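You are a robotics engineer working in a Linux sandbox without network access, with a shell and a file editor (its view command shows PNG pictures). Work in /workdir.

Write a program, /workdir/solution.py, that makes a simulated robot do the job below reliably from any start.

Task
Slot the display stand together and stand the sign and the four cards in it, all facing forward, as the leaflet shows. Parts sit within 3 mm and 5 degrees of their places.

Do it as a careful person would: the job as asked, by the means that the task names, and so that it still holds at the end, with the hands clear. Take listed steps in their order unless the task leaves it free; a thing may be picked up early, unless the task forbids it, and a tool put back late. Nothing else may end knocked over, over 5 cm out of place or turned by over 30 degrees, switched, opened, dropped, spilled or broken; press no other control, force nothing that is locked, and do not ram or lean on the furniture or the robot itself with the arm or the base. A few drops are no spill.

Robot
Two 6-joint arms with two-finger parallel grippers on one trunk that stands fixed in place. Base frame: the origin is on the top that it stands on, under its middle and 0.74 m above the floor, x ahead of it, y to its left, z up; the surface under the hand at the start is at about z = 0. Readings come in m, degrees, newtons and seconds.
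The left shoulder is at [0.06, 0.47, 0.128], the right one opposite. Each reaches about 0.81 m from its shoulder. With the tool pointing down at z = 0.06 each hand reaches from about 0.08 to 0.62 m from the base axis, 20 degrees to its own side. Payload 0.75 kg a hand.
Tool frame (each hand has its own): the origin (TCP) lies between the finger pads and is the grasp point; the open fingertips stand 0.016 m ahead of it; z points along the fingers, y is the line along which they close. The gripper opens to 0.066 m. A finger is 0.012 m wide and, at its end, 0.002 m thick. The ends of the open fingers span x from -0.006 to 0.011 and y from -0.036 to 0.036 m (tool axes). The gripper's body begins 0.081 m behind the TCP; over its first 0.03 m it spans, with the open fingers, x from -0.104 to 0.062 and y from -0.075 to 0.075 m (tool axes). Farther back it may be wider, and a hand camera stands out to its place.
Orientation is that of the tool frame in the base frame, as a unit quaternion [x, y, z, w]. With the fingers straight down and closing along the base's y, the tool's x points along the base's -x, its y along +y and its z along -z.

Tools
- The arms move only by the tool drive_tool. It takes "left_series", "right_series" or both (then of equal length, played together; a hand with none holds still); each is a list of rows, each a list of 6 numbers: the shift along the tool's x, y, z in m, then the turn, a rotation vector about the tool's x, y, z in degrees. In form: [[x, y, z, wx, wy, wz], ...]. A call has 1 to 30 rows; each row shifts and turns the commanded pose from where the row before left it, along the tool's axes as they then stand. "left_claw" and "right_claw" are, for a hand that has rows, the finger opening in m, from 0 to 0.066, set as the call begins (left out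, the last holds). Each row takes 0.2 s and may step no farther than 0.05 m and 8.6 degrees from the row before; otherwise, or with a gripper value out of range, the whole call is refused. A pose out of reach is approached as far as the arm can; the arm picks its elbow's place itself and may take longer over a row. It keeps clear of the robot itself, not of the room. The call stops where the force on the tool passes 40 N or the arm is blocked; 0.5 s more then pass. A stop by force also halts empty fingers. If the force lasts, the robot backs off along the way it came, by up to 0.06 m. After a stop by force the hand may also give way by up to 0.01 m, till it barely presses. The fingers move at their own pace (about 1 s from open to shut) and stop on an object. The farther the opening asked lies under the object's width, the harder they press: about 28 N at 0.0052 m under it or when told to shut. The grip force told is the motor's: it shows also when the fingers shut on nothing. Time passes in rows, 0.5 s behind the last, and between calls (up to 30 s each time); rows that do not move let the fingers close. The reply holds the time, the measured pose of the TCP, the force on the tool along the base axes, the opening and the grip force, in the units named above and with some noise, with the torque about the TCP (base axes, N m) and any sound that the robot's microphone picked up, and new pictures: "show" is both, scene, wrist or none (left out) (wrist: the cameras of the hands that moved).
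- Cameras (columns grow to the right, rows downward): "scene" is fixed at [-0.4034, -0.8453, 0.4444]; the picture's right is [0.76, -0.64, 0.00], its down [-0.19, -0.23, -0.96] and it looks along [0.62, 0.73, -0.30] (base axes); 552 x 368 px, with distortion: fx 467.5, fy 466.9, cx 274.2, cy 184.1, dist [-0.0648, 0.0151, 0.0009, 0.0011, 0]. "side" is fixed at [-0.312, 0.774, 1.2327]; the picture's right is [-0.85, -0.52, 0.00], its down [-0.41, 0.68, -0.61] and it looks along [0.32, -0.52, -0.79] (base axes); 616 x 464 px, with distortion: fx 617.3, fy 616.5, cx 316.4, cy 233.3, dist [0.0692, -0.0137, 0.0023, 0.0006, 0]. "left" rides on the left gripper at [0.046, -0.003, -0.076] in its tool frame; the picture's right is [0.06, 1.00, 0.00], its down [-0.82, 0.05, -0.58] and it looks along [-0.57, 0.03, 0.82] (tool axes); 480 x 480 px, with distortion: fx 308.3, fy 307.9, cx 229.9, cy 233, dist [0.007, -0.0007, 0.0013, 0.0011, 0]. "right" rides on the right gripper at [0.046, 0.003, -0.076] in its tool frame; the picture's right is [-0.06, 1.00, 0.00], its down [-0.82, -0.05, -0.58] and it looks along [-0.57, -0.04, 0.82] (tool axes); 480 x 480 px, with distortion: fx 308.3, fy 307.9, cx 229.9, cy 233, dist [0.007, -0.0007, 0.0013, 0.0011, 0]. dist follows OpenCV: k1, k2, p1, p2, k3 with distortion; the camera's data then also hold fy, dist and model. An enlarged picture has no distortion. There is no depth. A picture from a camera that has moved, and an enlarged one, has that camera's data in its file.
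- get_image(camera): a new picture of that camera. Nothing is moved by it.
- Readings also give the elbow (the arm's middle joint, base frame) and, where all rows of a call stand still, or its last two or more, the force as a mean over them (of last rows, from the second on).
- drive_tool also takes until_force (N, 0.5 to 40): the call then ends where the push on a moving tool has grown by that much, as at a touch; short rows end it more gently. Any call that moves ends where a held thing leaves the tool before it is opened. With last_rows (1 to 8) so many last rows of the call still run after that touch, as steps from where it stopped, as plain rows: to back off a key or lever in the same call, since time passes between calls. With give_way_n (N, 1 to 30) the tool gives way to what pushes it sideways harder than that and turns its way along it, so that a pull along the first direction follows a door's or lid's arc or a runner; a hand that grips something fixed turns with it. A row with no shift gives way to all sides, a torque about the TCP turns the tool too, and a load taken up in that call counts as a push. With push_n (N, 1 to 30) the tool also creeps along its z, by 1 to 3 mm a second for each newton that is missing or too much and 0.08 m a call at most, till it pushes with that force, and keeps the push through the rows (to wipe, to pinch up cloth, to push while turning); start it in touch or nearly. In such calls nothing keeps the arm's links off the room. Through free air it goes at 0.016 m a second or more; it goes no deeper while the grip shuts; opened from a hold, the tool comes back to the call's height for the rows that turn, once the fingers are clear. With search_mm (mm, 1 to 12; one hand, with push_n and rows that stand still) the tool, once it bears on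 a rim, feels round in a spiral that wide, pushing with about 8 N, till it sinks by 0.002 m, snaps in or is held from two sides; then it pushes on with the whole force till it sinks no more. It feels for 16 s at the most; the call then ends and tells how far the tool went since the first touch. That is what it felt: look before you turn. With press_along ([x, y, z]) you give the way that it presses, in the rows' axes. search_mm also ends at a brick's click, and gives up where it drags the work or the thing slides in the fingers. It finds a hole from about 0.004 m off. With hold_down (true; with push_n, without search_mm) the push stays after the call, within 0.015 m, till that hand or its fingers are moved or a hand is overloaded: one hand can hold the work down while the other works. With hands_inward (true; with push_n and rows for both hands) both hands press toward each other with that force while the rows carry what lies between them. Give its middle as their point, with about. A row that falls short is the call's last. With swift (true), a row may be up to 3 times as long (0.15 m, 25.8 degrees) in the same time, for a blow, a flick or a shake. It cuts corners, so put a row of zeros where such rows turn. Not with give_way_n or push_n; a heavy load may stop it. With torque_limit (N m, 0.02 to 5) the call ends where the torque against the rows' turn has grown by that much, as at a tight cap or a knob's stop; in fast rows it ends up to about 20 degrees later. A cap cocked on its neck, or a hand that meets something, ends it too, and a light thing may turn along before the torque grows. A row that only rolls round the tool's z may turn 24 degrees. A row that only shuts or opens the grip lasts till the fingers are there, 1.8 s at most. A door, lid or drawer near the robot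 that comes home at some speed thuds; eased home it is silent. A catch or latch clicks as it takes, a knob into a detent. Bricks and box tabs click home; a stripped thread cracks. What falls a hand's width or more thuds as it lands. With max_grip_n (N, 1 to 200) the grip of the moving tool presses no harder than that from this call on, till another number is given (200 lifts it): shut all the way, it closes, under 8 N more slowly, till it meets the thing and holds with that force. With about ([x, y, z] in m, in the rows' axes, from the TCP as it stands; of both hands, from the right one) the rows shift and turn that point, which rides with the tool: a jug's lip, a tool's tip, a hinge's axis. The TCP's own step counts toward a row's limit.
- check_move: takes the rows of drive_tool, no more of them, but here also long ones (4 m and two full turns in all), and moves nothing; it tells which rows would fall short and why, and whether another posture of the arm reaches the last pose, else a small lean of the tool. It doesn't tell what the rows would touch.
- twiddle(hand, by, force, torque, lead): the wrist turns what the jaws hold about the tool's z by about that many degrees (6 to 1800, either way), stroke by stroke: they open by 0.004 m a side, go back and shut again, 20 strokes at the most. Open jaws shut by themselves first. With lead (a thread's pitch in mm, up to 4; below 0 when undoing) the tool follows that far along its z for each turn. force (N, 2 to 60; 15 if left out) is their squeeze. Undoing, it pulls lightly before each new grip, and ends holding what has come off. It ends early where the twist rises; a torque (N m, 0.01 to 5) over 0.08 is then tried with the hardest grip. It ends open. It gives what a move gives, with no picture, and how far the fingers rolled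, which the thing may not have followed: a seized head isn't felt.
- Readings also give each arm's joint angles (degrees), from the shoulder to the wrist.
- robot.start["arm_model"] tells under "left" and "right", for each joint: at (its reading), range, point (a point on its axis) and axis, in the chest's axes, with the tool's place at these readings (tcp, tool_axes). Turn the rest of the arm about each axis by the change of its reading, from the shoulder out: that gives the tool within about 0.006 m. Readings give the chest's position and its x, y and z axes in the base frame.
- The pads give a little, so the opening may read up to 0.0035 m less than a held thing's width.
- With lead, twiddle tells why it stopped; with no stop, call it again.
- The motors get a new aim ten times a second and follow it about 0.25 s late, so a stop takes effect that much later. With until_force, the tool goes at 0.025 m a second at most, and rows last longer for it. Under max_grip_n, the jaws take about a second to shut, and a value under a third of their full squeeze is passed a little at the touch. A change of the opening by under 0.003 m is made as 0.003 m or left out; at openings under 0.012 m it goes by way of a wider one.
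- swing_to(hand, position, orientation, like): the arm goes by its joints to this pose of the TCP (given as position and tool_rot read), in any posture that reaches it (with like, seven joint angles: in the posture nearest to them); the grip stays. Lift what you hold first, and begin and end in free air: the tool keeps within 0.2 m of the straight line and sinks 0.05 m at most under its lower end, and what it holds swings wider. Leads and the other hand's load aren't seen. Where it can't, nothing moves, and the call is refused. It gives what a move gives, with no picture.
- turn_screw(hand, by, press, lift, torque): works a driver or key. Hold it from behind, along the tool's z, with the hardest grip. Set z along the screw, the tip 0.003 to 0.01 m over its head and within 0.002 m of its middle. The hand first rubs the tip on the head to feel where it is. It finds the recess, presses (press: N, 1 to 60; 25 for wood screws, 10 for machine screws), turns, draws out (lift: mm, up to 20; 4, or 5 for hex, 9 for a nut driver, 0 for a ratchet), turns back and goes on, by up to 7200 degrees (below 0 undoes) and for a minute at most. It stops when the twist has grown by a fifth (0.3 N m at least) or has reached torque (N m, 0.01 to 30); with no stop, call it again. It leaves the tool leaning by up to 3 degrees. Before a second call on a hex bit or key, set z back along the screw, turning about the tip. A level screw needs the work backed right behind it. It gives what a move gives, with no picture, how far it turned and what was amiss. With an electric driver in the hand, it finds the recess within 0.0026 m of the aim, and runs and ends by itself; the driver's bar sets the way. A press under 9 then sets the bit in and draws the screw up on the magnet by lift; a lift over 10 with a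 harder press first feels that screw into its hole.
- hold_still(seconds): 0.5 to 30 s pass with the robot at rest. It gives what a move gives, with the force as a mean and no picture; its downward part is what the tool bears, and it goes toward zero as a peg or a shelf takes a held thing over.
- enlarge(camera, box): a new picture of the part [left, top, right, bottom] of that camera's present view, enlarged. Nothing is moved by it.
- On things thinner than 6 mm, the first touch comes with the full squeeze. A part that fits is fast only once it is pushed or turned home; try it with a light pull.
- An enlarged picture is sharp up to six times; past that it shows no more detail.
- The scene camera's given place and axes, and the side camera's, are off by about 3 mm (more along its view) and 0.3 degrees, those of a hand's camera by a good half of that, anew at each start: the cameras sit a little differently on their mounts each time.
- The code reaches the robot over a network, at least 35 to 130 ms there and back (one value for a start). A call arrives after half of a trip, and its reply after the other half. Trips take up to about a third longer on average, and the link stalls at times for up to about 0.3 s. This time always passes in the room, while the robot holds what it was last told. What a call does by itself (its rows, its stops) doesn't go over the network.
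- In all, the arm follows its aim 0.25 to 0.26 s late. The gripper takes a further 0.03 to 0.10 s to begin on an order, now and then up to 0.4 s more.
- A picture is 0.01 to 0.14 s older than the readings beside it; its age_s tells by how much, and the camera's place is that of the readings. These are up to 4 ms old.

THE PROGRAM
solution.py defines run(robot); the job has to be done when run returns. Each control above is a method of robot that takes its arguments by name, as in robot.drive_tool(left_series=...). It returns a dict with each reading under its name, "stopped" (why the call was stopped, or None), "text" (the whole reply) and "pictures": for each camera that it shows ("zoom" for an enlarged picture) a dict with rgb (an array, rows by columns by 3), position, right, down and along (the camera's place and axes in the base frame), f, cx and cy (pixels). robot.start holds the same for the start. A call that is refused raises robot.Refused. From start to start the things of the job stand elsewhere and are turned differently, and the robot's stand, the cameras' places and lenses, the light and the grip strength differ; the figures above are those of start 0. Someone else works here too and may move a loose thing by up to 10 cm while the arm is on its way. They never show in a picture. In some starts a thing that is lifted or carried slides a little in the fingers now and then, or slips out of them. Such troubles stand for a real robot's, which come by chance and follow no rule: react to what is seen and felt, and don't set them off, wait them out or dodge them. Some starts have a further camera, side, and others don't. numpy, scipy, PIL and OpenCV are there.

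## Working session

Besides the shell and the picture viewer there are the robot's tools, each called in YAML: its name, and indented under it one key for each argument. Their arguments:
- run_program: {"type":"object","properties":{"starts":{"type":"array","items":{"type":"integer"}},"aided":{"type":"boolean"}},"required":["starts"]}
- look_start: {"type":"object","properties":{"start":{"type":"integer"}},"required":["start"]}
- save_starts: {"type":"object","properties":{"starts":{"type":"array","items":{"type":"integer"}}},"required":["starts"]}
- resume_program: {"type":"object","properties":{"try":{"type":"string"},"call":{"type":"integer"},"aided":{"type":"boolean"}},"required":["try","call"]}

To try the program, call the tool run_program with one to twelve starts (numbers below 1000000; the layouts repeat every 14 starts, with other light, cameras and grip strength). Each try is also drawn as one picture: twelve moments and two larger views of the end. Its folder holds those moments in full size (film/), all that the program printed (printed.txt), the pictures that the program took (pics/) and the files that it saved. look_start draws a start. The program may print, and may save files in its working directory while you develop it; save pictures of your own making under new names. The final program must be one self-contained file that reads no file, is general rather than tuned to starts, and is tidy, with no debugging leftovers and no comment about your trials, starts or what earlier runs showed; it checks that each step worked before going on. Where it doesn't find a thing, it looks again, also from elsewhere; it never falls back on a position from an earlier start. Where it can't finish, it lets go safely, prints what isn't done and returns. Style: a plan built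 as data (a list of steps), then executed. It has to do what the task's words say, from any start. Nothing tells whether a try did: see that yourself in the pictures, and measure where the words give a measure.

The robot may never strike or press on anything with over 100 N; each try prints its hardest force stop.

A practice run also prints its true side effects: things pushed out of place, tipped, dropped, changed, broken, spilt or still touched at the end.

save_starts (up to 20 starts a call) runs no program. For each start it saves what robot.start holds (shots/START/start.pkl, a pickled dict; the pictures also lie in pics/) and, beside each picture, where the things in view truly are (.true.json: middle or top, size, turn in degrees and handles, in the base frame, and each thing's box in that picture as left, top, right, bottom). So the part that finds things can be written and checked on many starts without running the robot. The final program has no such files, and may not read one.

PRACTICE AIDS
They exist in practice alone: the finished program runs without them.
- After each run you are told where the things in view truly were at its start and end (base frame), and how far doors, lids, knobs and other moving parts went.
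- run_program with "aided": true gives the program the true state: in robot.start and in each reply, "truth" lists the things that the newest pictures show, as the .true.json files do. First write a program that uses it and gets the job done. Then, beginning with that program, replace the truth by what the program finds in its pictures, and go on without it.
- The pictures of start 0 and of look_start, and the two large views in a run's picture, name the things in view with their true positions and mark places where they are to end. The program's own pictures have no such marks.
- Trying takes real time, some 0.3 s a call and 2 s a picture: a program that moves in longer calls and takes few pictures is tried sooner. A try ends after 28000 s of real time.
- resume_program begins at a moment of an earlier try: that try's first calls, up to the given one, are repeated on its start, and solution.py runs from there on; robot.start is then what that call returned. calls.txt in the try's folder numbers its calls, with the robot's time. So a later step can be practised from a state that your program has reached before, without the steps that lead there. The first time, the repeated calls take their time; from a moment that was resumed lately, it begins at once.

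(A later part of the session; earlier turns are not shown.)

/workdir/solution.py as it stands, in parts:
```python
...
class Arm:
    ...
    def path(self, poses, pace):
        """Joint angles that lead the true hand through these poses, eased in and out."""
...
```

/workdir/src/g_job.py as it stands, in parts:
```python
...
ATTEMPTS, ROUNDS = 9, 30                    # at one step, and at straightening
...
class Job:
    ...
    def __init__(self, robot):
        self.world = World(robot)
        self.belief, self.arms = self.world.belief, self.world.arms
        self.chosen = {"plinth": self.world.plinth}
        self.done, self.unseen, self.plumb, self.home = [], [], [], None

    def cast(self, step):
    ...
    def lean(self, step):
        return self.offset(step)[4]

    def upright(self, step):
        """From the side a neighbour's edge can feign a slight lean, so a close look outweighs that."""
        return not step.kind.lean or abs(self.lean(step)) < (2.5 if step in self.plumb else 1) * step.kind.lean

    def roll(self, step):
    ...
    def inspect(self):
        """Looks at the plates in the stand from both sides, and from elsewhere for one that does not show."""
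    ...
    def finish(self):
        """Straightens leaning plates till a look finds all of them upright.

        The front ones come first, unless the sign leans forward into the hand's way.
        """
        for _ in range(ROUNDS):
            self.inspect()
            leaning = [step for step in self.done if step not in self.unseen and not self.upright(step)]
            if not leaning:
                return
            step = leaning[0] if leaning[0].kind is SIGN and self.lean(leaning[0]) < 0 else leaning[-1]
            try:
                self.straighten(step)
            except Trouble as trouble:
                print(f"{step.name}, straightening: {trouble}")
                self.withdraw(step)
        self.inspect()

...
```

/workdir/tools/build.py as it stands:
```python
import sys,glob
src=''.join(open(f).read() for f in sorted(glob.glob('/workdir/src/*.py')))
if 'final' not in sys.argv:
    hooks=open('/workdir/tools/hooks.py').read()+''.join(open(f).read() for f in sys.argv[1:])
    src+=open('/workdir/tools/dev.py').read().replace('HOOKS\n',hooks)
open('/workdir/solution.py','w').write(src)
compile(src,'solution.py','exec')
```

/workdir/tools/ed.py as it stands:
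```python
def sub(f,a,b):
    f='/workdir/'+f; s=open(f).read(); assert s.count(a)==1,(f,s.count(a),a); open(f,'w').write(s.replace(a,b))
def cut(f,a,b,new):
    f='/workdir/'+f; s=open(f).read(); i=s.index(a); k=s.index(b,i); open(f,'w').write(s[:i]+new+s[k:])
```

```bash
cd /workdir && cat src/a_geom.py src/b_parts.py src/d_arm.py
```

```text
"""Slots the display stand together and stands the sign and the four cards in it.

PLAN lists the steps: which part goes onto which seat. The left hand builds the stand and the right hand fills it.
The arms' readings are too coarse for these fits, so the parts' edges are fitted to the pictures of the hands'
cameras, which tells where the parts are and also how far the readings are off. While one hand inserts a part, the
other one watches. Each step is checked and, if need be, tried again; last, leaning plates are tipped upright.
"""

import copy
from contextlib import suppress
from dataclasses import dataclass
from functools import lru_cache
from itertools import permutations, product

import cv2
import numpy as np
from scipy.spatial.transform import Rotation

MM = 0.001
DEG = np.pi / 180


# ---------------------------------------------------------------- poses

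def rigid(shift=(0, 0, 0), turn=(0, 0, 0)):
    """Pose from a shift (m) and a rotation vector (rad)."""
    pose = np.eye(4)
    pose[:3, :3] = cv2.Rodrigues(np.array(turn, float))[0]
    pose[:3, 3] = shift
    return pose


def inverse(pose):
    back = np.eye(4)
    back[:3, :3] = pose[:3, :3].T
    back[:3, 3] = -pose[:3, :3].T @ pose[:3, 3]
    return back


def twist(pose):
    """Shift and rotation vector of a pose, as six numbers."""
    return np.r_[pose[:3, 3], Rotation.from_matrix(pose[:3, :3]).as_rotvec()]


def moved(pose, step):
    """The pose after a step (shift and turn) along its own axes."""
    return pose @ rigid(step[:3], step[3:])


def apply(pose, points):
    """Points given in a pose's axes, in the axes that the pose is given in."""
    return np.asarray(points, float) @ pose[:3, :3].T + pose[:3, 3]


def transfer(pose):
    """The matrix that turns a step along the pose's axes into one along the axes that it is given in."""
    turn = pose[:3, :3]
    return np.block([[turn, np.cross(pose[:3, 3], turn.T).T], [np.zeros((3, 3)), turn]])


def between(start, goal, share):
    """The pose that lies this share of the way from one to another."""
    return moved(start, twist(inverse(start) @ goal) * share)


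def distance(start, goal):
    """The length of the way between two poses; a turn of 1 degree counts as 4 mm."""
    step = twist(inverse(start) @ goal)
    return max(np.linalg.norm(step[:3]), np.linalg.norm(step[3:]) * 0.004 / DEG)


def crossings(boxes, starts, rays):
    """After how many of its lengths each ray enters and leaves each box."""
    cuts = (boxes[:, :, None, :] - starts) / np.where(np.abs(rays) < 1e-9, 1e-9, rays)
    return cuts.min(axis=1).max(axis=2), cuts.max(axis=1).min(axis=2)


def raised(pose, height):
    return rigid((0, 0, height)) @ pose


def flat(x, y, z=0.0, yaw=0.0):
    """A pose that is turned about z alone."""
    return rigid((x, y, z), (0, 0, yaw))


def spread(x, y, z, rx, ry, rz):
    """Standard deviations of a pose, given in mm and degrees."""
    return np.array([x * MM, y * MM, z * MM, rx * DEG, ry * DEG, rz * DEG])


class Frame:
    """A pose that rides on another one, and perhaps has a shape."""

    gain = np.eye(6)

    def __init__(self, parent, local, shape=None, name=""):
        self.parent, self.local, self.shape, self.name = parent, local, shape, name

    @property
    def pose(self):
        return self.local if self.parent is None else self.parent.pose @ self.local

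    def rides_on(self, other):
        return self is other or (self.parent is not None and self.parent.rides_on(other))

    def attach(self, parent):
        pose = self.pose
        self.parent = parent
        self.local = pose if parent is None else inverse(parent.pose) @ pose

    def state(self):
        return self.local

    def shift(self, origin, step):
        """Takes the state that lies a step (six numbers) from an earlier one."""
        self.local = moved(origin, step)


class Belief:
    """How well the frames are known: one covariance over the steps of all of them."""

    def __init__(self):
        self.frames, self.cover = [], np.zeros((0, 0))

    def span(self, frames):
        return np.concatenate([6 * self.frames.index(frame) + np.arange(6) for frame in frames])

    def reset(self, frame, sigma, pivot=None):
        """Forgets what was known of the frame; it now has this spread."""
        if frame not in self.frames:
            self.frames.append(frame)
            self.cover = np.pad(self.cover, (0, 6))
        span = self.span([frame])
        self.cover[span] = self.cover[:, span] = 0
        self.blur(frame, sigma, pivot)
        return frame

    def blur(self, frame, sigma, pivot=None):
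        """Adds a spread along the axes of the pivot, or else along the frame's own."""
        link = np.eye(6) if pivot is None else transfer(inverse(frame.pose) @ pivot.pose)
        span = self.span([frame])
        self.cover[np.ix_(span, span)] += link * sigma ** 2 @ link.T

    def blurred(self, frame, sigma, pivot=None):
        other = copy.copy(self)
        other.cover = self.cover.copy()
        other.blur(frame, sigma, pivot)
        return other

    def root(self, frames):
        """The square root of these frames' covariance."""
        span = self.span(frames)
        return np.linalg.cholesky(self.cover[np.ix_(span, span)])

    def adopt(self, fit):
        """Takes over what a fit found, for its own frames and for those linked with them."""
        self.cover = fit.belief.cover
        gain = np.linalg.solve(fit.root, self.cover[self.span(fit.frames)]).T
        for frame, step in zip(self.frames, (gain @ fit.state).reshape(-1, 6)):
            frame.shift(frame.state(), step)
        self.cover -= gain @ (np.eye(len(fit.state)) - fit.cover) @ gain.T
        self.cover = (self.cover + self.cover.T) / 2


# ---------------------------------------------------------------- shapes

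class Shape:
    """Points along a body's edges, and boxes inside it that hide what lies behind. Built in mm."""

    def __init__(self):
        self.rows, self.boxes = [], []

    def edge(self, a, b, face, other, hollow=False, grazing=0.005):
        """An edge between two faces. It shows if one of them (in a hollow, each) faces the eye by over `grazing`."""
        a, b = np.array(a, float), np.array(b, float)
        length = np.linalg.norm(b - a)
        count = int(np.ceil(length / 1.0)) | 1
        number = self.rows[-1][-1] + 1 if self.rows else 0
        for t in (np.arange(count) + 0.5) / count:
            self.rows.append([*(a + t * (b - a)) * MM, *(b - a) / length, *face, *other,
                              min(t, 1 - t) * length * MM, length / count * MM, hollow, grazing, number])

    def prism(self, outline, half, axis):
        """An anticlockwise outline (across, up), drawn out along the x (0) or y (1) axis."""
        def lift(point, depth):
            return (depth, point[0], point[1]) if axis == 0 else (point[0], depth, point[1])
        outline = np.array(outline, float)
        runs = np.roll(outline, -1, axis=0) - outline
        normals = runs[:, ::-1] * [1, -1] / np.linalg.norm(runs, axis=1)[:, None]
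        for i, corner in enumerate(outline):
            for side in (-1, 1):
                self.edge(lift(corner, side * half), lift(corner + runs[i], side * half),
                          lift(normals[i], 0), lift((0, 0), side))
            self.edge(lift(corner, -half), lift(corner, half), lift(normals[i], 0),
                      lift(normals[i - 1], 0), normals[i - 1] @ runs[i] > 0)

    def slot(self, y, half_x, half_y, top):
        """A bevelled slot in a top face; the half sizes are those of its mouth."""
        bevel, depth, up = 1.2, 1.8, (0, 0, 1)
        corners = np.array([(-1, -1), (1, -1), (1, 1), (-1, 1), (-1, -1)], float)
        for a, b in zip(corners, corners[1:]):
            slope = np.r_[-(a + b) / 2 * depth, bevel] / np.hypot(depth, bevel)
            for inset, z, face, grazing in ((0, top, up, 0.15), (bevel, top - depth, slope, 0.02)):
                size = np.array([half_x, half_y]) - inset
                self.edge((*(a * size + (0, y)), z), (*(b * size + (0, y)), z), face, up, True, grazing)

    def box(self, low, high):
        self.boxes.append((np.array(low) * MM, np.array(high) * MM))

    def done(self):
        """Turns what was drawn into arrays; the hull's points stand for the body when a hand has to pass it."""
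        rows = np.array(self.rows, float).reshape(-1, 17)
        self.points, self.runs, self.face, self.other = (rows[:, i:i + 3] for i in (0, 3, 6, 9))
        self.room, self.pitch, self.hollow, self.grazing = rows[:, 12:16].T
        self.number = rows[:, 16].astype(int)
        self.boxes = np.array(self.boxes, float).reshape(-1, 2, 3)
        self.hull = self.points[::4]
        for low, high in self.boxes:
            lines = [np.linspace(a, b, int((b - a) / 0.005) + 2) for a, b in zip(low[:2], high)]
            self.hull = np.r_[self.hull, np.stack(np.meshgrid(*lines, high[2]), -1).reshape(-1, 3)]
        return self


def notched(left, right, top, cuts):
    """An anticlockwise outline whose lower edge steps to other heights: each cut is (from, to, height)."""
    steps = [corner for a, b, z in cuts for corner in ((a, 0), (a, z), (b, z), (b, 0))]
    return [(left, 0), *steps, (right, 0), (right, top), (left, top)]


def plinth_shape():
    """A board with a slot for each cheek. Its origin lies under its middle."""
    shape = Shape()
    shape.prism(notched(-100, 100, 20, []), 70, 0)
    for y in (-60, 60):
        shape.slot(y, 46.65, 4.45, 20)
    shape.box((-69.5, -99.5, 0), (69.5, 99.5, 17.5))
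    return shape.done()


def cheek_shape():
    """A plate with a tab below and three seats between horns. Its origin lies where the tab begins."""
    end, tab, tab_depth, chamfer = 66, 45, 11.5, 1.5
    pitch, half_seat, first_seat, rise, horn_height = 44, 13, 12, 30, 8

    def horn(back, front, z):
        return [(back, z - chamfer), (back - chamfer, z), (front + chamfer, z), (front, z - chamfer)]

    shape = Shape()
    half = [(tab - chamfer, -tab_depth), (tab, chamfer - tab_depth), (tab, 0), (end, 0)]
    outline = [(-x, z) for x, z in half[::-1]] + half
    outline += horn(end, pitch + half_seat, first_seat + 2 * rise + horn_height)
    for level in (2, 1, 0):
        x, z = (level - 1) * pitch, first_seat + level * rise
        front = max(x - pitch + half_seat, -end)
        outline += [(x + half_seat, z), (x - half_seat, z), *horn(x - half_seat, front, z + horn_height)]
        shape.box((x - half_seat, -2.8, 0.2), (end - 0.3, 2.8, z - 0.3))
        shape.box((front + 0.3, -2.8, 0.2), (x - half_seat - 0.3, 2.8, z + horn_height - chamfer))
    shape.prism(outline, 3, 1)
    shape.box((0.3 - tab, -2.8, chamfer - tab_depth), (tab - 0.3, 2.8, 1))
    return shape.done()


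def ledge_shape():
    """A bar with a notch for each cheek below and a slot for each card above. Its origin lies under its middle."""
    shape = Shape()
    shape.prism(notched(-90, 90, 21.9, [(y - 3.4, y + 3.4, 4.8) for y in (-60, 60)]), 12.55, 0)
    for y in (-41, 41):
        shape.slot(y, 2.45, 38.85, 21.9)
    shape.box((-12, -89.5, 4.5), (12, 89.5, 19.5))
    return shape.done()


def sign_shape():
    """A plate with two tabs below. Its origin lies between their lower edges."""
    half, height, tab = 84.85, 121.5, 12.5
    shape = Shape()
    outline = notched(-half, half, height - tab, [(-78, -4, -tab), (4, 78, -tab)])
    shape.prism(np.add(outline, (0, tab)), 0.85, 0)
    shape.box((-0.7, 0.3 - half, tab), (0.7, half - 0.3, height - 0.3))
    shape.box((-0.7, -77.7, 0.3), (0.7, 77.7, tab))
    return shape.done()


def card_shape():
    """A plain plate. Its origin is the middle of its lower edge."""
    half, height = 36.85, 104.8
    shape = Shape()
    shape.prism(notched(-half, half, height, []), 0.95, 0)
    shape.box((-0.7, 0.3 - half, 0.3), (0.7, half - 0.3, height - 0.3))
    return shape.done()


def block_shape(*boxes):
    """A thing that only hides others and stands in the way."""
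    shape = Shape()
    for low, high in boxes:
        shape.box(low, high)
    return shape.done()


def finger_shape():
    """A tapering finger, with a margin; its pad lies in the plane y = 0."""
    return block_shape(*(((-7 - 0.28 * back, -1, 18 - back), (8 + 0.28 * back, 4 + 0.33 * back, 28 - back))
                         for back in range(10, 101, 10)))


def jaws_shape():
    """The outline of the wide open fingers, as their hand's camera sees it."""
    shape = Shape()
    lines = [((-1, 33, 16), (-8.65, 33, -29)), ((-1, 33, 16), (8, 33, 16)), ((9.15, 34.6, 15), (19.7, 48.45, -30))]
    for line, side in product(lines, (-1, 1)):
        shape.edge(*np.multiply(line, (1, side, 1)), (0, 0, -1), (0, 0, -1))
    return shape.done()


# ---------------------------------------------------------------- the arms

JOINTS = [0, 1, 3, 4, 5, 6]         # those of the seven readings that belong to a real joint
SHOULDER, WRIST = [1], [3, 4, 5]    # among these six
OTHER = {"left": "right", "right": "left"}
FULL_OPENING = 0.066
PICTURE = 480                       # a hand camera's width and height in pixels


class Trouble(Exception):
    """A step did not work out."""


class Slipped(Trouble):
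    """What a hand held has left it."""


def pointing_down(x, y, z, yaw=0.0, pitch=0.0):
    """A hand pose; at a yaw of 0 degrees its camera looks ahead, and a pitch below 0 raises its view."""
    return flat(x, y, z, yaw * DEG) @ rigid(turn=(0, np.pi + pitch * DEG, 0))


def camera_pose(picture):
    pose = rigid(picture["position"])
    axes = np.array([picture["right"], picture["down"], picture["along"]]).T
    pose[:3, :3] = Rotation.from_matrix(axes).as_matrix()
    return pose


class Joints(Frame):
    """The pose that an arm's joints give. Its state is how far they truly lie from their readings."""

    def __init__(self, model, chest):
        super().__init__(None, np.eye(4))
        self.points = np.array(model["point"])[JOINTS] + chest
        self.axes = np.array(model["axis"], float)[JOINTS]
        self.axes /= np.linalg.norm(self.axes, axis=1)[:, None]
        self.zero = np.array(model["at"])[JOINTS] * DEG
        self.tool = rigid(np.add(model["tcp"], chest))
        self.tool[:3, :3] = Rotation.from_matrix(np.transpose(model["tool_axes"])).as_matrix()
        self.angles, self.errors = self.zero, np.zeros(6)

    def forward(self, angles):
        """The tool's pose, and its step along its own axes for a turn of each joint."""
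        pose, points, axes = np.eye(4), [], []
        for point, axis, turn in zip(self.points, self.axes, angles - self.zero):
            points.append(apply(pose, point))
            axes.append(pose[:3, :3] @ axis)
            pose = pose @ rigid(point, axis * turn) @ rigid(-point)
        pose = pose @ self.tool
        return pose, np.c_[np.cross(axes, pose[:3, 3] - points) @ pose[:3, :3], axes @ pose[:3, :3]].T

    def solve(self, pose, angles):
        """The angles near these that give the pose."""
        for _ in range(4):
            here, gain = self.forward(angles)
            angles = angles + np.linalg.solve(gain, twist(inverse(here) @ pose))
        return angles

    def state(self):
        return self.errors

    def shift(self, origin, step=0):
        self.errors = origin + step
        self.local, self.gain = self.forward(self.angles + self.errors)


class Arm:
    """One arm: where its hand and camera truly are, and moves that make up for the joints' friction."""

    def __init__(self, robot, side, belief):
        self.robot, self.side, self.belief = robot, side, belief
        start = robot.start
        self.joints = Joints(start["arm_model"][side], np.array(start["chest position"]))
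        self.hand = Frame(self.joints, np.eye(4), block_shape(((-104, -75, -200), (62, 75, -81))))
        self.mount = inverse(self.reading(start)) @ camera_pose(start["pictures"][side])
        self.camera = Frame(self.hand, self.mount)
        self.lens = start["pictures"][side]
        self.fingers = [Frame(self.hand, np.eye(4), finger_shape()) for _ in range(2)]
        self.jaws = Frame(self.hand, np.eye(4), jaws_shape())
        belief.reset(self.jaws, spread(0.4, 0.1, 0.4, 0.3, 0.5, 0.2))
        belief.reset(self.joints, np.array([0.8, 0.8, 0.8, 2.5, 2.5, 2.5]) * DEG)
        belief.reset(self.camera, spread(2, 2, 2, 0.2, 0.2, 0.2))
        self.last_view = None
        self.read(start)
        self.bias = np.zeros((2, 6))
        self.aim = self.joints.angles + self.lag(self.joints.angles, np.zeros(6)) / 2

    def reading(self, reply):
        pose = rigid(reply[self.side + "_position"])
        pose[:3, :3] = Rotation.from_quat(reply[self.side + "_tool_rot"]).as_matrix()
        return pose

    def stands_at(self, reading, angles):
        self.joints.angles = self.joints.solve(reading, angles)
        self.joints.shift(self.joints.errors)

    def read(self, reply):
        self.stands_at(self.reading(reply), np.array(reply[self.side + "_joint angles"])[JOINTS] * DEG)
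        self.opening = reply[self.side + "_grip_width"]
        for finger, turn in zip(self.fingers, (0, np.pi)):
            finger.local = flat(0, 0, 0, turn) @ flat(0, self.opening / 2)

    def shoot(self, points=None):
        """A picture, enlarged so that it just shows these points, or else the whole view."""
        box = [0, 0, PICTURE, PICTURE]
        if points is not None:
            seen = apply(inverse(self.camera.pose), points)
            pixels = seen[:, :2] / np.maximum(seen[:, 2:], 0.01) * self.lens["f"] + (self.lens["cx"], self.lens["cy"])
            low, high = np.clip(pixels.min(axis=0), 0, PICTURE), np.clip(pixels.max(axis=0), 0, PICTURE)
            size = int(np.clip(max(high - low) + 24, PICTURE // 5, PICTURE))
            left, top = (int(corner) for corner in np.clip((low + high - size) / 2, 0, PICTURE - size))
            box = [left, top, left + size, top + size]
        picture = self.robot.enlarge(camera=self.side, box=box)["pictures"]["zoom"]
        self.stands_at(camera_pose(picture) @ inverse(self.mount), self.joints.angles)
        self.expect_drift()
        return Shot(picture, self.camera)

    def gauge(self, shot):
        """Learns from a shot of the wide open fingers how the camera sits on the hand."""
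        fit = Fit(self.belief, [shot], [self.jaws], []).run(40)
        if fit.support[self.jaws] > 0.6:
            self.belief.adopt(fit)

    def expect_drift(self):
        """What the joints' errors leave unexplained changes as the arm moves."""
        if self.last_view is None or np.abs(self.joints.angles - self.last_view).max() > 8 * DEG:
            self.hand.local = np.eye(4)
            self.belief.reset(self.hand, spread(0.9, 0.9, 0.9, 0.22, 0.22, 0.22))
            self.belief.blur(self.joints, np.full(6, 0.04 * DEG))
        else:
            self.belief.blur(self.hand, spread(0.35, 0.35, 0.35, 0.1, 0.1, 0.1))
        self.last_view = self.joints.angles

    def lag(self, angles, way):
        """How far each joint's aim must lie from it to keep it turning this way (1 or -1)."""
        reach = np.linalg.norm(self.joints.forward(angles)[0][:2, 3] - self.joints.points[0, :2])
        middle = np.array([0, 0.45 - 4 * reach, -0.3, 0, -0.15, 0])
        band = np.array([0.1, 0.15 + 2.5 * reach, 0.25, 0.14, 0.2, 0.15])
        return (middle + way * band) * DEG + np.where(way > 0, self.bias[1], self.bias[0])

    def drive(self, **orders):
        """One call of the arm. Whatever keeps it from running through is raised as Trouble."""
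        try:
            reply = self.robot.drive_tool(**orders)
        except self.robot.Refused as refusal:
            raise Trouble(f"a move of the {self.side} arm was refused: {refusal}") from None
        self.read(reply)
        if reply["stopped"]:
            self.aim = self.joints.angles
            raise (Slipped if "left the tool" in reply["stopped"] else Trouble)(reply["stopped"])
        if "out of reach" in reply["text"]:
            self.aim = self.joints.angles + self.lag(self.joints.angles, np.zeros(6))
            raise Trouble(f"the {self.side} arm fell short of its way")

    def follow(self, path, opening=None, rest=1, learn=True):
        """Leads the joints through these angles, one set to a row. Joints that need not turn are left alone."""
        aims, last, way = [self.aim], self.joints.angles, np.zeros(6)
        for angles in path:
            turning = np.abs(angles - last) > 0.02 * DEG
            way, last = np.where(turning, np.sign(angles - last), way), np.where(turning, angles, last)
            aim = np.where(turning, angles + self.lag(angles, way), aims[-1])
            step = twist(inverse(self.joints.forward(aims[-1])[0]) @ self.joints.forward(aim)[0])
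            pieces = int(max(np.linalg.norm(step[:3]) / 0.045, np.linalg.norm(step[3:]) / (8 * DEG))) + 1
            aims.extend(np.linspace(aims[-1], aim, pieces + 1)[1:])
        poses = [self.joints.forward(aim)[0] for aim in aims]
        rows = [(twist(inverse(a) @ b) / [1, 1, 1, DEG, DEG, DEG]).tolist() for a, b in zip(poses, poses[1:])]
        rows += [[0.0] * 6] * rest
        claw = {} if opening is None else {self.side + "_claw": opening}
        for first in range(0, len(rows), 30):
            self.drive(**{self.side + "_series": rows[first:first + 30]}, **claw)
        self.aim = aims[-1]
        if learn:
            short = np.clip(last - self.joints.angles, -DEG, DEG)
            self.bias += 0.7 * short * np.array([way < 0, way > 0])

    def reachable(self, pose):
        """The pose, drawn toward the shoulder as far as the arm's length demands."""
        _, shoulder, elbow, _, wrist, _ = self.joints.points
        length = 0.995 * (np.linalg.norm(elbow - shoulder) + np.linalg.norm(wrist - elbow))
        span = apply(pose @ inverse(self.joints.tool), wrist) - shoulder
        excess = max(0, np.linalg.norm(span) - length)
        if excess > 0.04:
            raise Trouble(f"the {self.side} arm does not reach so far")
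        return rigid(-excess * span / np.linalg.norm(span)) @ pose

    def path(self, poses, pace):
        """Joint angles that lead the true hand through these poses, eased in and out."""
        poses = [self.hand.pose, *poses]
        marks = np.cumsum([0, *(distance(a, b) + 1e-9 for a, b in zip(poses, poses[1:]))])
        count = int(1.3 * marks[-1] / pace) + 1
        path, angles = [], self.joints.angles + self.joints.errors
        for t in np.arange(1, count + 1) / count:
            place = np.interp((t - 0.08 * np.sin(2 * np.pi * t)) * marks[-1], marks, range(len(poses)))
            leg = min(int(place), len(poses) - 2)
            pose = self.reachable(between(poses[leg], poses[leg + 1], place - leg))
            before, angles = angles, self.joints.solve(pose @ inverse(self.hand.local), angles)
            if np.abs(angles - before).max() > 35 * DEG:
                raise Trouble(f"the {self.side} arm cannot follow that way")
            path.append(angles - self.joints.errors)
        return path

    def move(self, goal, within=None, pace=0.035, opening=None, via=()):
        """Takes the hand to a pose and, if asked, corrects till it is so near to it."""
        self.follow(self.path([*via, goal], pace), opening, rest=2)
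        for _ in range(4):
            miss = twist(inverse(self.hand.pose) @ goal) * [1, 1, 1, 0.1, 0.1, 0.1]
            if within is None or np.linalg.norm(miss) < within:
                break
            self.follow(self.path([goal], pace))

    def course(self, frame, goal):
        """Turns of shoulder and wrist that take a frame on the hand to a goal, and the step that the wrist makes."""
        gain = transfer(inverse(frame.pose) @ self.joints.pose) @ self.joints.gain
        rows, columns = [0, 1, 2, 5], SHOULDER + WRIST
        course = np.zeros(6)
        course[columns] = np.linalg.solve(gain[np.ix_(rows, columns)], twist(inverse(frame.pose) @ goal)[rows])
        return course, gain[:, WRIST] @ course[WRIST]

    def line_up(self, frame, goal, play):
        """Turns the wrist till the shoulder alone would take the frame to the goal, within the play along x and y."""
        for _ in range(6):
            course, miss = self.course(frame, goal)
            if np.all(np.abs(miss[:2]) < play) and abs(miss[5]) < 0.25 * DEG:
                break
            course[SHOULDER] = 0
            self.follow([self.joints.angles + course])

    def lower(self, frame, goal):
        """Turns the shoulder alone, which is soft, till the frame would be at the goal's height."""
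        course, _ = self.course(frame, goal)
        course[WRIST] = 0
        self.follow(self.joints.angles + np.outer([0.4, 0.7, 1], np.maximum(course, 0)), learn=False)

    def grip(self, opening):
        self.follow([], opening, rest=3)
```

```bash
cd /workdir && cat src/c_vision.py src/f_world.py
```

```text
# ---------------------------------------------------------------- fitting shapes to pictures

EDGE_CONTRAST = 0.025
CHANCE_MATCH = 0.4


class Shot:
    """One picture without distortion, and the frame of the camera that took it."""

    def __init__(self, picture, camera):
        self.camera, self.f = camera, picture["f"]
        self.centre = np.array([picture["cx"], picture["cy"]])
        self.size = np.array(picture["rgb"].shape[1::-1])
        self.smooth = cv2.GaussianBlur(picture["rgb"].astype(np.float32), (0, 0), 0.8)

    def pixels(self, points):
        """Where points, given in the camera's frame, lie in the picture."""
        return points[..., :2] / np.maximum(points[..., 2:], 1e-3) * self.f + self.centre

    def project(self, points):
        return self.pixels(apply(inverse(self.camera.pose), points))

    def inside(self, pixels, border=0):
        return np.all((pixels >= border) & (pixels <= self.size - 1 - border), axis=-1)

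    def colours(self, pixels):
        grid = np.float32(pixels).reshape(len(pixels), -1, 2)
        found = cv2.remap(self.smooth, grid, None, cv2.INTER_LINEAR, borderMode=cv2.BORDER_REPLICATE)
        return found.reshape(*pixels.shape[:-1], 3)

    def without(self, bodies):
        """The same shot with these bodies blurred away."""
        mask = np.zeros(self.smooth.shape[:2], np.float32)
        for body in bodies:
            points = apply(inverse(self.camera.pose) @ body.pose, body.shape.points)
            if np.any(points[:, 2] > 0.02):
                cv2.fillConvexPoly(mask, cv2.convexHull(np.int32(self.pixels(points[points[:, 2] > 0.02]))), 1)
        mask = cv2.GaussianBlur(cv2.dilate(mask, np.ones((11, 11), np.uint8)), (0, 0), 2)[:, :, None]
        other = copy.copy(self)
        other.smooth = self.smooth * (1 - mask) + cv2.GaussianBlur(self.smooth, (0, 0), 15) * mask
        return other


def hidden(eye, points, bodies):
    """Which of the points one of the bodies hides from the eye."""
    covered = np.zeros(len(points), bool)
    for body in bodies:
        back = inverse(body.pose)
        start = apply(back, eye)
        enter, leave = crossings(body.shape.boxes, start, apply(back, points) - start)
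        covered |= np.any((0 < enter) & (enter < np.minimum(leave, 1)), axis=0)
    return covered


def visible_edges(shot, body, scene, spacing, anywhere=False):
    """Evenly spaced points on those edges of the body that the picture should show."""
    shape = body.shape
    to_camera = inverse(shot.camera.pose) @ body.pose
    points = apply(to_camera, shape.points)
    runs = shape.runs @ to_camera[:3, :3].T
    pixels = shot.pixels(points)
    depth = np.maximum(points[:, 2:], 1e-3)
    flow = (runs[:, :2] - points[:, :2] * runs[:, 2:] / depth) * shot.f / depth
    scale = np.linalg.norm(flow, axis=1) + 1e-9
    sight = inverse(to_camera)[:3, 3] - shape.points
    sight /= np.linalg.norm(sight, axis=1)[:, None]
    facing = np.stack([np.sum(sight * shape.face, 1), np.sum(sight * shape.other, 1)])
    shown = np.where(shape.hollow, facing.min(axis=0), facing.max(axis=0)) > shape.grazing
    shown &= (points[:, 2] > 0.02) & shot.inside(pixels, -60 if anywhere else 4) & (shape.room * scale > 2.0)
    index = np.flatnonzero(shown)
    if len(index):
        bins = np.cumsum(shape.pitch[index] * scale[index]) // spacing * 1000 + shape.number[index]
        first = np.flatnonzero(np.r_[True, np.diff(bins) != 0])
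        index = index[(first + np.r_[first[1:], len(index)] - 1) // 2]
        index = index[~hidden(shot.camera.pose[:3, 3], apply(body.pose, shape.points[index]), scene)]
    along = flow[index] / scale[index, None]
    return dict(index=index, points=points[index], pixels=pixels[index], along=along,
                normal=along[:, ::-1] * [1, -1],
                half=np.minimum(shape.room[index] * scale[index] - 1, spacing / 2))


def edge_candidates(shot, edges, reach, keep=4):
    """Offsets (pixels) and strengths (0 to 1) of the clearest edges across each model point."""
    radius = int(np.ceil(reach.max())) + 3
    across = np.arange(-radius, radius + 1.0)
    line = edges["pixels"][:, None] + across[None, :, None] * edges["normal"][:, None]
    side = np.linspace(-1, 1, 7)[None, :, None] * (edges["half"][:, None] * edges["along"])[:, None]
    profile = shot.colours(line[:, :, None] + side[:, None]).mean(axis=2)
    slope = (profile[:, 3:-1] - profile[:, 1:-3]) * 0.3 + (profile[:, 4:] - profile[:, :-4]) * 0.1
    contrast = np.linalg.norm(slope, axis=2) / (profile[:, 2:-2].mean(axis=2) + 60)
    before, here, after = contrast[:, :-2], contrast[:, 1:-1], contrast[:, 2:]
    offsets = across[3:-3] + 0.5 * (before - after) / np.minimum(before - 2 * here + after, -1e-9)
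    peak = (here > before) & (here >= after) & (np.abs(offsets) <= reach[:, None]) & shot.inside(line[:, 3:-3], 2)
    here = np.where(peak, here, 0)
    nearby = cv2.dilate(np.float32(here), np.ones((1, 9), np.uint8))
    strength = here ** 2 / (here ** 2 + EDGE_CONTRAST ** 2) * np.minimum(1, 3 * here / (nearby + 1e-9))
    best = np.argsort(-strength, axis=1)[:, :keep]
    strength = np.take_along_axis(strength, best, 1)
    return np.where(strength > 0, np.take_along_axis(offsets, best, 1), 1e4), strength


class Fit:
    """Moves cameras and bodies, as far as the belief allows, till the bodies' edges lie on those in the pictures.

    The unknowns are scaled so that the belief about them is a standard normal one.
    """

    def __init__(self, belief, shots, bodies, scene):
        self.belief, self.shots, self.bodies, self.scene = belief, shots, bodies, scene
        movers = [*bodies, *(shot.camera for shot in shots)]
        self.frames = [frame for frame in belief.frames if any(mover.rides_on(frame) for mover in movers)]
        self.root = belief.root(self.frames)
        self.origin = [frame.state() for frame in self.frames]
        self.state, self.cover = np.zeros(len(self.root)), np.eye(len(self.root))
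        self.support, self.seen, self.score = dict.fromkeys(bodies, 0.0), dict.fromkeys(bodies, 0), -np.inf

    def place(self, state):
        for frame, origin, step in zip(self.frames, self.origin, (self.root @ state).reshape(-1, 6)):
            frame.shift(origin, step)

    def slopes(self, camera, body, points, pull):
        """How far points of the body (in the camera's axes) move along `pull` for a unit step of each unknown."""
        columns = np.zeros((len(points), len(self.frames), 6))
        for i, frame in enumerate(self.frames):
            sign = body.rides_on(frame) - camera.rides_on(frame)
            if sign:
                back = inverse(frame.pose) @ camera.pose
                local_pull = sign * pull @ back[:3, :3].T
                columns[:, i] = np.c_[local_pull, np.cross(apply(back, points), local_pull)] @ frame.gain
        return columns.reshape(len(points), -1) @ self.root

    def leverage(self, camera, frame):
        """The step of a frame, as the camera sees it, for a unit step of each unknown."""
        view = inverse(camera.pose) @ frame.pose
        axes = np.eye(3)
        points = apply(view, np.r_[0 * axes, axes[[1, 2, 0]]])
        rows = self.slopes(camera, frame, points, np.r_[axes, axes[[2, 0, 1]]] @ view[:3, :3].T)
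        return np.r_[rows[:3], rows[3:] - rows[[2, 0, 1]]]

    def start_from(self, camera, frame, view):
        """Begins at the likeliest state in which the camera sees the frame about so."""
        for _ in range(3):
            self.place(self.state)
            lever = self.leverage(camera, frame)
            gain = lever.T @ np.linalg.inv(lever @ lever.T + np.diag(spread(0.3, 0.3, 0.3, 0.1, 0.1, 0.1) ** 2))
            self.state = gain @ (twist(inverse(frame.pose) @ camera.pose @ view) + lever @ self.state)
        gain = lever.T @ np.linalg.inv(lever @ lever.T + np.diag(spread(2.5, 2.5, 4, 1.5, 1.5, 1.5) ** 2))
        self.cover = self.cover - gain @ lever
        return self

    def measure(self, cover, spacing):
        """For each model point in view: its slopes, the edges across it, its noise, its weight and its body."""
        found = []
        for shot in self.shots:
            for number, body in enumerate(self.bodies):
                edges = visible_edges(shot, body, self.scene, spacing)
                if len(edges["index"]) == 0:
                    continue
                points, normal = edges["points"], edges["normal"]
                pull = np.c_[normal, -np.sum(normal * points[:, :2], 1) / points[:, 2]] * shot.f / points[:, 2:]
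                slopes = self.slopes(shot.camera, body, points, pull)
                noise = np.hypot(0.6, 0.12 * MM * shot.f / points[:, 2])
                doubt = np.sqrt(np.sum(slopes @ cover * slopes, 1))
                offsets, strength = edge_candidates(shot, edges, np.clip(2.5 * doubt + 3 * noise, 4, 60))
                line = body.shape.number[edges["index"]]
                share = np.bincount(line)[line] ** -0.4
                found.append((slopes, offsets, strength, noise, share, np.full(len(line), number)))
        return [np.concatenate(column) for column in zip(*found)]

    def descend(self, cover, starts, spacing):
        """Looks for edges as far off as `cover` allows, and takes the best of several descents."""
        self.place(self.state)
        found = self.measure(cover, spacing)
        if not found:
            return
        slopes, offsets, strength, noise, share, owner = found
        unit = np.eye(len(self.state))
        steps = np.random.default_rng(0).standard_normal((starts, len(unit))) @ np.linalg.cholesky(cover).T
        steps[0] = 0
        doubt = np.sqrt(np.sum(slopes @ cover * slopes, 1))
        for slack in (0.5, 0.4, 0.3, 0.22, 0.16, 0.11, 0.07, 0.04, 0.02, 0, 0, 0):
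            width = np.hypot(noise, slack * doubt)
            miss = offsets - (steps @ slopes.T)[:, :, None]
            liking = strength * np.exp(-0.25 * (miss / width[:, None]) ** 2)
            total = liking.sum(axis=2) + 1e-12
            miss = np.sum(liking * miss, axis=2) / total
            weight = total / (total + 0.3) * share / width ** 2
            normal = np.array([(slopes.T * row) @ slopes + unit for row in weight])
            gradient = (weight * miss) @ slopes - (self.state + steps)
            steps = steps + np.linalg.solve(normal, gradient[:, :, None])[:, :, 0]
        match = liking.max(axis=2)
        scores = 2 * (match - CHANCE_MATCH) @ share - 0.5 * np.sum((self.state + steps) ** 2, axis=1)
        best = int(np.argmax(scores))
        self.state, self.cover, self.score = self.state + steps[best], np.linalg.inv(normal[best]), scores[best]
        for number, body in enumerate(self.bodies):
            mine = owner == number
            self.seen[body] = int(mine.sum())
            self.support[body] = float(match[best, mine].mean()) if mine.any() else 0.0

    def run(self, starts):
        """Fits in three ever finer rounds. The frames are left as they were."""
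        first = self.cover
        self.descend(first, starts, 16)
        self.descend(9 * self.cover + 0.05 * first, max(1, starts // 3), 14)
        self.descend(4 * self.cover + 0.001 * first, 1, 12)
        self.place(self.state)
        self.poses = {body: body.pose for body in self.bodies}
        self.place(0 * self.state)
        return self


@lru_cache(maxsize=2)
def edge_maps(shot, tolerance):
    """For eight directions, how near each pixel is to an edge that runs that way."""
    image = cv2.GaussianBlur(shot.smooth, (0, 0), 0.8)
    dx, dy = (cv2.Sobel(image, -1, *order, scale=1 / 8) for order in ((1, 0), (0, 1)))
    xx, yy, xy = np.sum(dx * dx, 2), np.sum(dy * dy, 2), np.sum(dx * dy, 2)
    contrast = (xx + yy) / (image.mean(axis=2) + 60) ** 2
    strength = contrast / (contrast + (1.3 * EDGE_CONTRAST) ** 2)
    angle = 0.5 * np.arctan2(2 * xy, xx - yy)
    disc = cv2.getStructuringElement(cv2.MORPH_ELLIPSE, (int(tolerance) | 1,) * 2)
    maps = []
    for k in range(8):
        layer = cv2.blur(np.float32(strength * np.cos(angle - k * np.pi / 8) ** 16), (3, 3))
        maps.append(cv2.GaussianBlur(cv2.dilate(layer, disc), (0, 0), tolerance / 3))
    maps = np.array(maps)
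    return maps - 0.7 * maps.mean(axis=0)


def guesses(shot, bodies, frame, root, scene, keep):
    """The likeliest poses of the frame before the camera, from a random search that `root` spreads."""
    points, bins, weights = [], [], []
    for body in bodies:
        edges = visible_edges(shot, body, scene, 14, anywhere=True)
        line = body.shape.number[edges["index"]]
        points.append(apply(inverse(frame.pose) @ body.pose, body.shape.points[edges["index"]]))
        bins.append(np.arctan2(edges["normal"][:, 1], edges["normal"][:, 0]))
        weights.append(np.bincount(line)[line] ** -0.3 if len(line) else np.zeros(0))
    points, bins, weights = np.concatenate(points), np.concatenate(bins), np.concatenate(weights)
    if len(points) < 10:
        return []
    random = np.random.default_rng(1)
    chosen = random.permutation(len(points))[:160]
    points, bins, weights = points[chosen], bins[chosen], weights[chosen]
    to_camera = inverse(shot.camera.pose) @ frame.pose

    def view(states):
        steps = states @ root.T
        turns = np.float32(to_camera[:3, :3] @ Rotation.from_rotvec(steps[:, 3:]).as_matrix())
        shifts = np.float32(apply(to_camera, steps[:, :3]))
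        return shot.pixels(np.float32(points) @ turns.transpose(0, 2, 1) + shifts[:, None])

    def rate(states, maps):
        scores = []
        for part in np.array_split(states, len(states) // 4000 + 1):
            pixels = view(part)
            roll = part @ root[3:].T @ to_camera[2, :3]
            layer = np.rint((bins + roll[:, None]) * 8 / np.pi).astype(int) % 8
            u, v = np.moveaxis(np.clip(pixels + 0.5, 0, shot.size - 1).astype(int), 2, 0)
            found = np.where(shot.inside(pixels), maps[layer, v, u], 0.1)
            scores.append(found @ weights / weights.sum() - 0.002 * np.sum(part ** 2, 1))
        return np.concatenate(scores)

    def distinct(states, scores, number, gap):
        order = np.argsort(-scores)[:40 * number]
        pixels, kept = view(states[order]), []
        for i in range(len(order)):
            if not kept or np.linalg.norm(pixels[kept] - pixels[i], axis=2).mean(axis=1).min() > gap:
                kept.append(i)
                if len(kept) == number:
                    break
        return states[order[kept]]

    coarse, fine = edge_maps(shot, 13), edge_maps(shot, 5)
    states = random.standard_normal((20000, 6)) * 1.2
    states[0] = 0
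    states = distinct(states, rate(states, coarse), 40, 8)
    motion = (view(0.01 * np.eye(6)) - view(np.zeros((1, 6)))).reshape(6, -1) / 0.01
    effect, directions = np.linalg.eigh(motion @ motion.T / len(points))
    for maps, step in ((coarse, 6), (coarse, 4), (fine, 3), (fine, 2), (fine, 1.5)):
        stride = directions * np.minimum(step / np.sqrt(np.abs(effect) + 1e-9), 0.5)
        nearby = states[:, None] + random.standard_normal((len(states), 50, 6)) @ stride.T
        nearby[:, 0] = states
        scores = rate(nearby.reshape(-1, 6), maps).reshape(len(states), -1)
        states, scores = nearby[np.arange(len(states)), scores.argmax(axis=1)], scores.max(axis=1)
    return [moved(to_camera, root @ state) for state in distinct(states, scores, keep, 5)]


def search(belief, shots, bodies, scene, frame, guide, keep=8):
    """Fits that begin at several guesses at where the frame lies in one shot, the guide."""
    camera = guide.camera
    fit = Fit(belief, shots, bodies, scene)
    lever = fit.leverage(camera, frame)
    root = np.linalg.cholesky(lever @ lever.T + 1e-12 * np.eye(6))
    views = guesses(guide, [body for body in bodies if body.rides_on(frame)], frame, root, scene, keep)
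    return [Fit(belief, shots, bodies, scene).start_from(camera, frame, view).run(8) for view in views]


# ---------------------------------------------------------------- the table

# How far a thing may lie from where it is believed to be.
NUDGED = spread(4, 4, 0.1, 0.1, 0.1, 3)         # pushed a little on the table
MOVED = spread(50, 50, 0.1, 0.1, 0.1, 18)       # put elsewhere on it
TUMBLED = spread(45, 45, 10, 6, 4, 14)          # fallen from a hand
LEANING = spread(0.3, 0.5, 0.3, 0.2, 3, 0.2)    # leaning in its slot
TIPPED = spread(4, 1, 2, 1, 10, 1)              # leaning in or beside it
SLID = spread(3, 0.02, 7, 0.1, 4, 0.1)          # slid a little between the fingers
SKEWED = spread(15, 0.2, 8, 1, 8, 1)            # slid far between them


def rolled(angle):
    """A ledge's pose after a turn about its length."""
    return flat(0, 0, LEDGE.top / 2) @ rigid(turn=(0, angle, 0)) @ flat(0, 0, -LEDGE.top / 2)


class World:
    """The things on the table, and what the hands' cameras tell of them.

    The places given at first only tell where the search begins: no part is used before a picture has shown it.
    """

    def __init__(self, robot):
        self.belief = Belief()
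        self.arms = {side: Arm(robot, side, self.belief) for side in ("left", "right")}
        self.parts, self.found = [], set()
        self.plinth = self.add_part("plinth", None, flat(0.17, 0), plinth_shape(), spread(25, 20, 0.1, 0.05, 0.05, 9))
        board = Frame(None, flat(0.2, 0.245, 0.02), block_shape(((-72, -48, -12), (72, 48, -0.5))), "board")
        rack = Frame(None, flat(0.15, -0.255, 0.008), block_shape(((-160, -98, 0), (15, 98, 12))), "rack")
        self.groups = {"plinth": self.plinth, "board": board, "rack": rack}
        for holder in (board, rack):
            self.belief.reset(holder, spread(18, 18, 0.5, 0.1, 0.1, 6))
        for y in (-0.035, 0.035):
            self.add_part("cheek", board, flat(0, y), CHEEK.shape, spread(0.7, 0.7, 0.2, 0.7, 0.1, 0.3))
        for x in (-0.100, -0.156, -0.212):
            self.add_part("ledge", board, flat(x, 0, -0.012), LEDGE.shape, spread(2.5, 5, 0.2, 0.1, 0.1, 2))
        self.add_part("sign", rack, flat(0, 0), SIGN.shape, spread(1, 1, 0.5, 0.1, 1.5, 0.3))
        for x, y in product((-0.0715, -0.1415), (0.053, -0.053)):
            self.add_part("card", rack, flat(x, y), CARD.shape, spread(1.5, 1, 0.5, 0.1, 2, 0.4))
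        hands = [frame for arm in self.arms.values() for frame in (arm.hand, *arm.fingers)]
        trunk = Frame(None, np.eye(4), block_shape(((-35, -35, 0), (35, 35, 90))), "trunk")
        self.scene = [*self.parts, board, rack, *hands, trunk]

    def add_part(self, name, parent, local, shape, sigma):
        self.parts.append(self.belief.reset(Frame(parent, local, shape, name), sigma))
        return self.parts[-1]

    def put(self, part, parent, local, sigma, pivot=None):
        """Believes the part to be in another place from now on."""
        part.parent, part.local = parent, local
        self.belief.reset(part, sigma, pivot)

    def laden(self, arm):
        return any(part.rides_on(arm.hand) for part in self.parts)

    def obstacles(self, *apart):
        """Points all over the things that no hand holds."""
        hands = [arm.hand for arm in self.arms.values()]
        things = [body for body in self.scene if body not in apart and not any(map(body.rides_on, hands))]
        return np.concatenate([apply(body.pose, body.shape.hull) for body in things])

    # ------------------------------------------------------------ getting about

    def headroom(self, arm, pose, margin):
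        """How far the hand, with what it holds, has to be raised from a pose to pass over the things below."""
        points = self.obstacles()
        points = points[np.linalg.norm(points[:, :2] - pose[:2, 3], axis=1) < 0.2]
        lifts = [0.0]
        for body in (body for body in self.scene if body.rides_on(arm.hand)):
            there = pose @ inverse(arm.hand.pose) @ body.pose
            boxes = body.shape.boxes + np.array([[-margin], [margin]])
            enter, leave = crossings(boxes, apply(inverse(there), points), -there[2, :3])
            floor = there[2, 3] + np.min(boxes * there[2, :3], axis=1).sum(axis=1).min()
            lifts += [leave[enter < leave].max(initial=-1), -floor]
        return max(lifts)

    def travel(self, arm, goal, height=0.0):
        """Takes a hand to a pose: at this height at least, and else as low as the things on the way allow.

        A held part is given more room below, as it may slide in the fingers.
        """
        start, sag = arm.hand.pose, 0.022 if self.laden(arm) else 0.008
        poses = [between(start, goal, share) for share in np.linspace(0, 1, int(distance(start, goal) / 0.012) + 2)]
        places = np.array([pose[:3, 3] for pose in poses])
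        lifts = np.array([self.headroom(arm, raised(pose, -sag), 0.010) for pose in poses])
        gaps = np.linalg.norm(places[:, None, :2] - places[:, :2], axis=2)
        levels = np.maximum(np.max(places[:, 2] + lifts - gaps, axis=1), height)
        levels = np.minimum(np.maximum.accumulate(levels), np.maximum.accumulate(levels[::-1])[::-1])
        arm.move(goal, via=[raised(pose, level - pose[2, 3]) for pose, level in zip(poses, levels)])

    def view_from(self, arm, pose, height=0.2):
        """Takes an empty hand to a pose, and only there opens its fingers out of the camera's way."""
        self.travel(arm, pose, height)
        if arm.opening < FULL_OPENING - 0.005:
            arm.grip(FULL_OPENING)

    # ------------------------------------------------------------ looking

    def in_view(self, shots, part):
        """How many of the part's edge points the pictures should show."""
        return sum(len(visible_edges(shot, part, self.scene, 12)["index"]) for shot in shots)

    def twins(self, part):
        """The other parts of the same shape, which it could be mistaken for."""
        return [other for other in self.found if other.shape is part.shape and other is not part]

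    def best_fit(self, shots, wanted, doubts):
        """Fits the wanted parts and the steady ones around them; then again for each frame that may have moved."""
        steady = [part for part in self.found
                  if part.shape not in (SIGN.shape, CARD.shape) or not part.rides_on(self.plinth)]
        bodies = [part for part in self.parts if part in wanted or part in steady and self.in_view(shots, part) > 8]
        best = Fit(self.belief, shots, bodies, self.scene).run(24)
        bar = best.score + 5
        for frame, *doubt in doubts:
            for fit in search(self.belief.blurred(frame, *doubt), shots, bodies, self.scene, frame, shots[0]):
                apart = all(np.linalg.norm((fit.poses[part] - twin.pose)[:3, 3]) > 0.02
                            for part in wanted for twin in self.twins(part) if not twin.rides_on(frame))
                if fit.score > bar and apart:
                    best, bar = fit, fit.score
        return best

    def look(self, shots, wanted, *doubts, spare=0):
        """Brings the belief up to date, if the pictures show the wanted parts, or all but a spare few.

        After the first part, a ledge in the stand may show more faintly: its neighbours vouch for its place.
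        """
        if not wanted:
            return False
        fit = self.best_fit(shots, wanted, doubts)
        faint = [part for part in wanted[1:] if part.shape is LEDGE.shape and part.parent is self.plinth]
        shown = [part for part in wanted
                 if fit.support[part] >= (0.33 if part in faint else 0.42) and fit.seen[part] >= 12]
        if len(shown) < len(wanted) - spare:
            return False
        self.belief.adopt(fit)
        self.found.update(shown)
        return True

    def hunt(self, shots, ledge, near):
        """Tries a ledge near a pose on each face and in all directions; by the stand also on it or propped on it."""
        x, y = near[:2, 3]
        points = self.obstacles(ledge)
        floor = points[np.linalg.norm(points[:, :2] - (x, y), axis=1) < 0.06, 2].max(initial=0)
        levels = [(0.01, 0)] + [(0.03, -20), (0.06, -20), (0.06, 0), (0.09, 0)] * int(floor > 0.035)
        lays = [flat(x, y, z, yaw * DEG) @ rigid(turn=(slope * DEG, 0, 0))
                for (z, slope), yaw in product(levels, range(-75, 90, 30)) if z < 0.02 or abs(yaw) < 50]
        twins = self.twins(ledge)
        guide, fits = shots[0].without(twins), []
        for lay, roll in product([near, *lays], range(0, 360, 90)):
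            self.put(ledge, None, lay @ rolled(roll * DEG), TUMBLED, Frame(None, flat(*lay[:3, 3])))
            fits += search(self.belief, shots, [ledge, *twins], self.scene, ledge, guide, keep=3)
        best = max(fits, key=lambda fit: fit.score, default=None)
        self.put(ledge, None, best.poses[ledge] if best else near, spread(3, 3, 3, 1.5, 1.5, 1.5))

    def find(self, thing, *views):
        """Looks for a part or a group of parts, from these views and then from others, till one shows it."""
        parent, local, near = thing.parent, thing.local, thing.pose
        nearest = min(self.groups.values(), key=lambda group: abs(group.pose[1, 3] - near[1, 3]))
        for side, view in (*views, *LOOKOUTS[nearest.name]):
            arm = self.arms[side]
            if self.laden(arm):
                continue
            try:
                self.view_from(arm, view)
            except Trouble:
                continue
            shots = [arm.shoot()]
            arm.gauge(shots[0])
            if thing.shape is LEDGE.shape:
                around = near[:3, 3] * (1, 1, 0.5) + np.r_[np.eye(3), -np.eye(3)] * (0.12, 0.15, 0.05)
                shots.append(self.arms[OTHER[side]].shoot(around))
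                self.hunt(shots, thing, near)
            wanted = [part for part in self.parts
                      if part is thing or part.rides_on(thing) and self.in_view(shots, part) > 20]
            doubts = [(group, MOVED) for group in self.groups.values() if thing.rides_on(group)]
            if thing.shape in (CHEEK.shape, SIGN.shape, CARD.shape):
                doubts.append((thing, TIPPED))
            if self.look(shots, wanted, (thing, NUDGED)) or self.look(shots, wanted, *doubts, spare=len(wanted) // 3):
                return shots
            thing.parent, thing.local = parent, local
        raise Trouble(f"the {thing.name} was not found")

    def survey(self):
        """Finds all parts from several sides, which also tells how the arms' readings are off."""
        for name, *view in SURVEY:
            shots = self.find(self.groups[name], view)
        self.name_cards(shots[0])

    def name_cards(self, shot):
        """Tells the cards apart by their colours."""
        cards = [part for part in self.parts if part.name == "card"]
        grid = np.array([(-1.5, y, z) for y in range(-30, 31, 6) for z in range(20, 100, 6)]) * MM
        tints = []
        for card in cards:
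            points = apply(card.pose, grid)
            pixels = shot.project(points)
            shown = shot.inside(pixels) & ~hidden(shot.camera.pose[:3, 3], points, self.scene)
            tint = np.median(shot.colours(pixels[shown]), axis=0)
            tints.append(tint / tint.sum())
        names = min(permutations(COLOURS), key=lambda names: sum(
            np.linalg.norm(tint - np.divide(COLOURS[name], sum(COLOURS[name]))) for tint, name in zip(tints, names)))
        for card, name in zip(cards, names):
            card.name = name + " card"
```

```bash
cd /workdir && cp -r src old/src10 && python3 - <<'E'
import sys; sys.path.insert(0,'tools')
from ed import *
sub('src/g_job.py','''        self.done, self.unseen, self.plumb, self.home = [], [], [], None
''','''        self.done, self.unseen, self.plumb = [], [], []
        self.home, self.slack = None, 1.0
''')
sub('src/g_job.py','''        return not step.kind.lean or abs(self.lean(step)) < (2.5 if step in self.plumb else 1) * step.kind.lean
''','''        slack = 2.5 if step in self.plumb else self.slack
        return not step.kind.lean or abs(self.lean(step)) < slack * step.kind.lean
''')
sub('src/g_job.py','''        The front ones come first, unless the sign leans forward into the hand's way.
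        """
        for _ in range(ROUNDS):
            self.inspect()
''','''        The front ones come first, unless the sign leans forward into the hand's way. As the rounds go by, up to
        twice the lean may stay, which moves a plate's middle by about 2 mm.
        """
        for past in range(ROUNDS):
            self.slack = 1 + past / ROUNDS
            self.inspect()
''')
E
python3 tools/build.py final && cp solution.py old/final3.py && awk 'length>120' solution.py | wc -l && grep -n "open(\|pickle\|np.load\|truth\|import " solution.py; grep -n -i "trial\|start [0-9]\|run [0-9]\|debug\|TODO" solution.py; wc -l solution.py
```

```text
0
9:import copy
10:from contextlib import suppress
11:from dataclasses import dataclass
12:from functools import lru_cache
13:from itertools import permutations, product
15:import cv2
16:import numpy as np
17:from scipy.spatial.transform import Rotation
1500 solution.py
```

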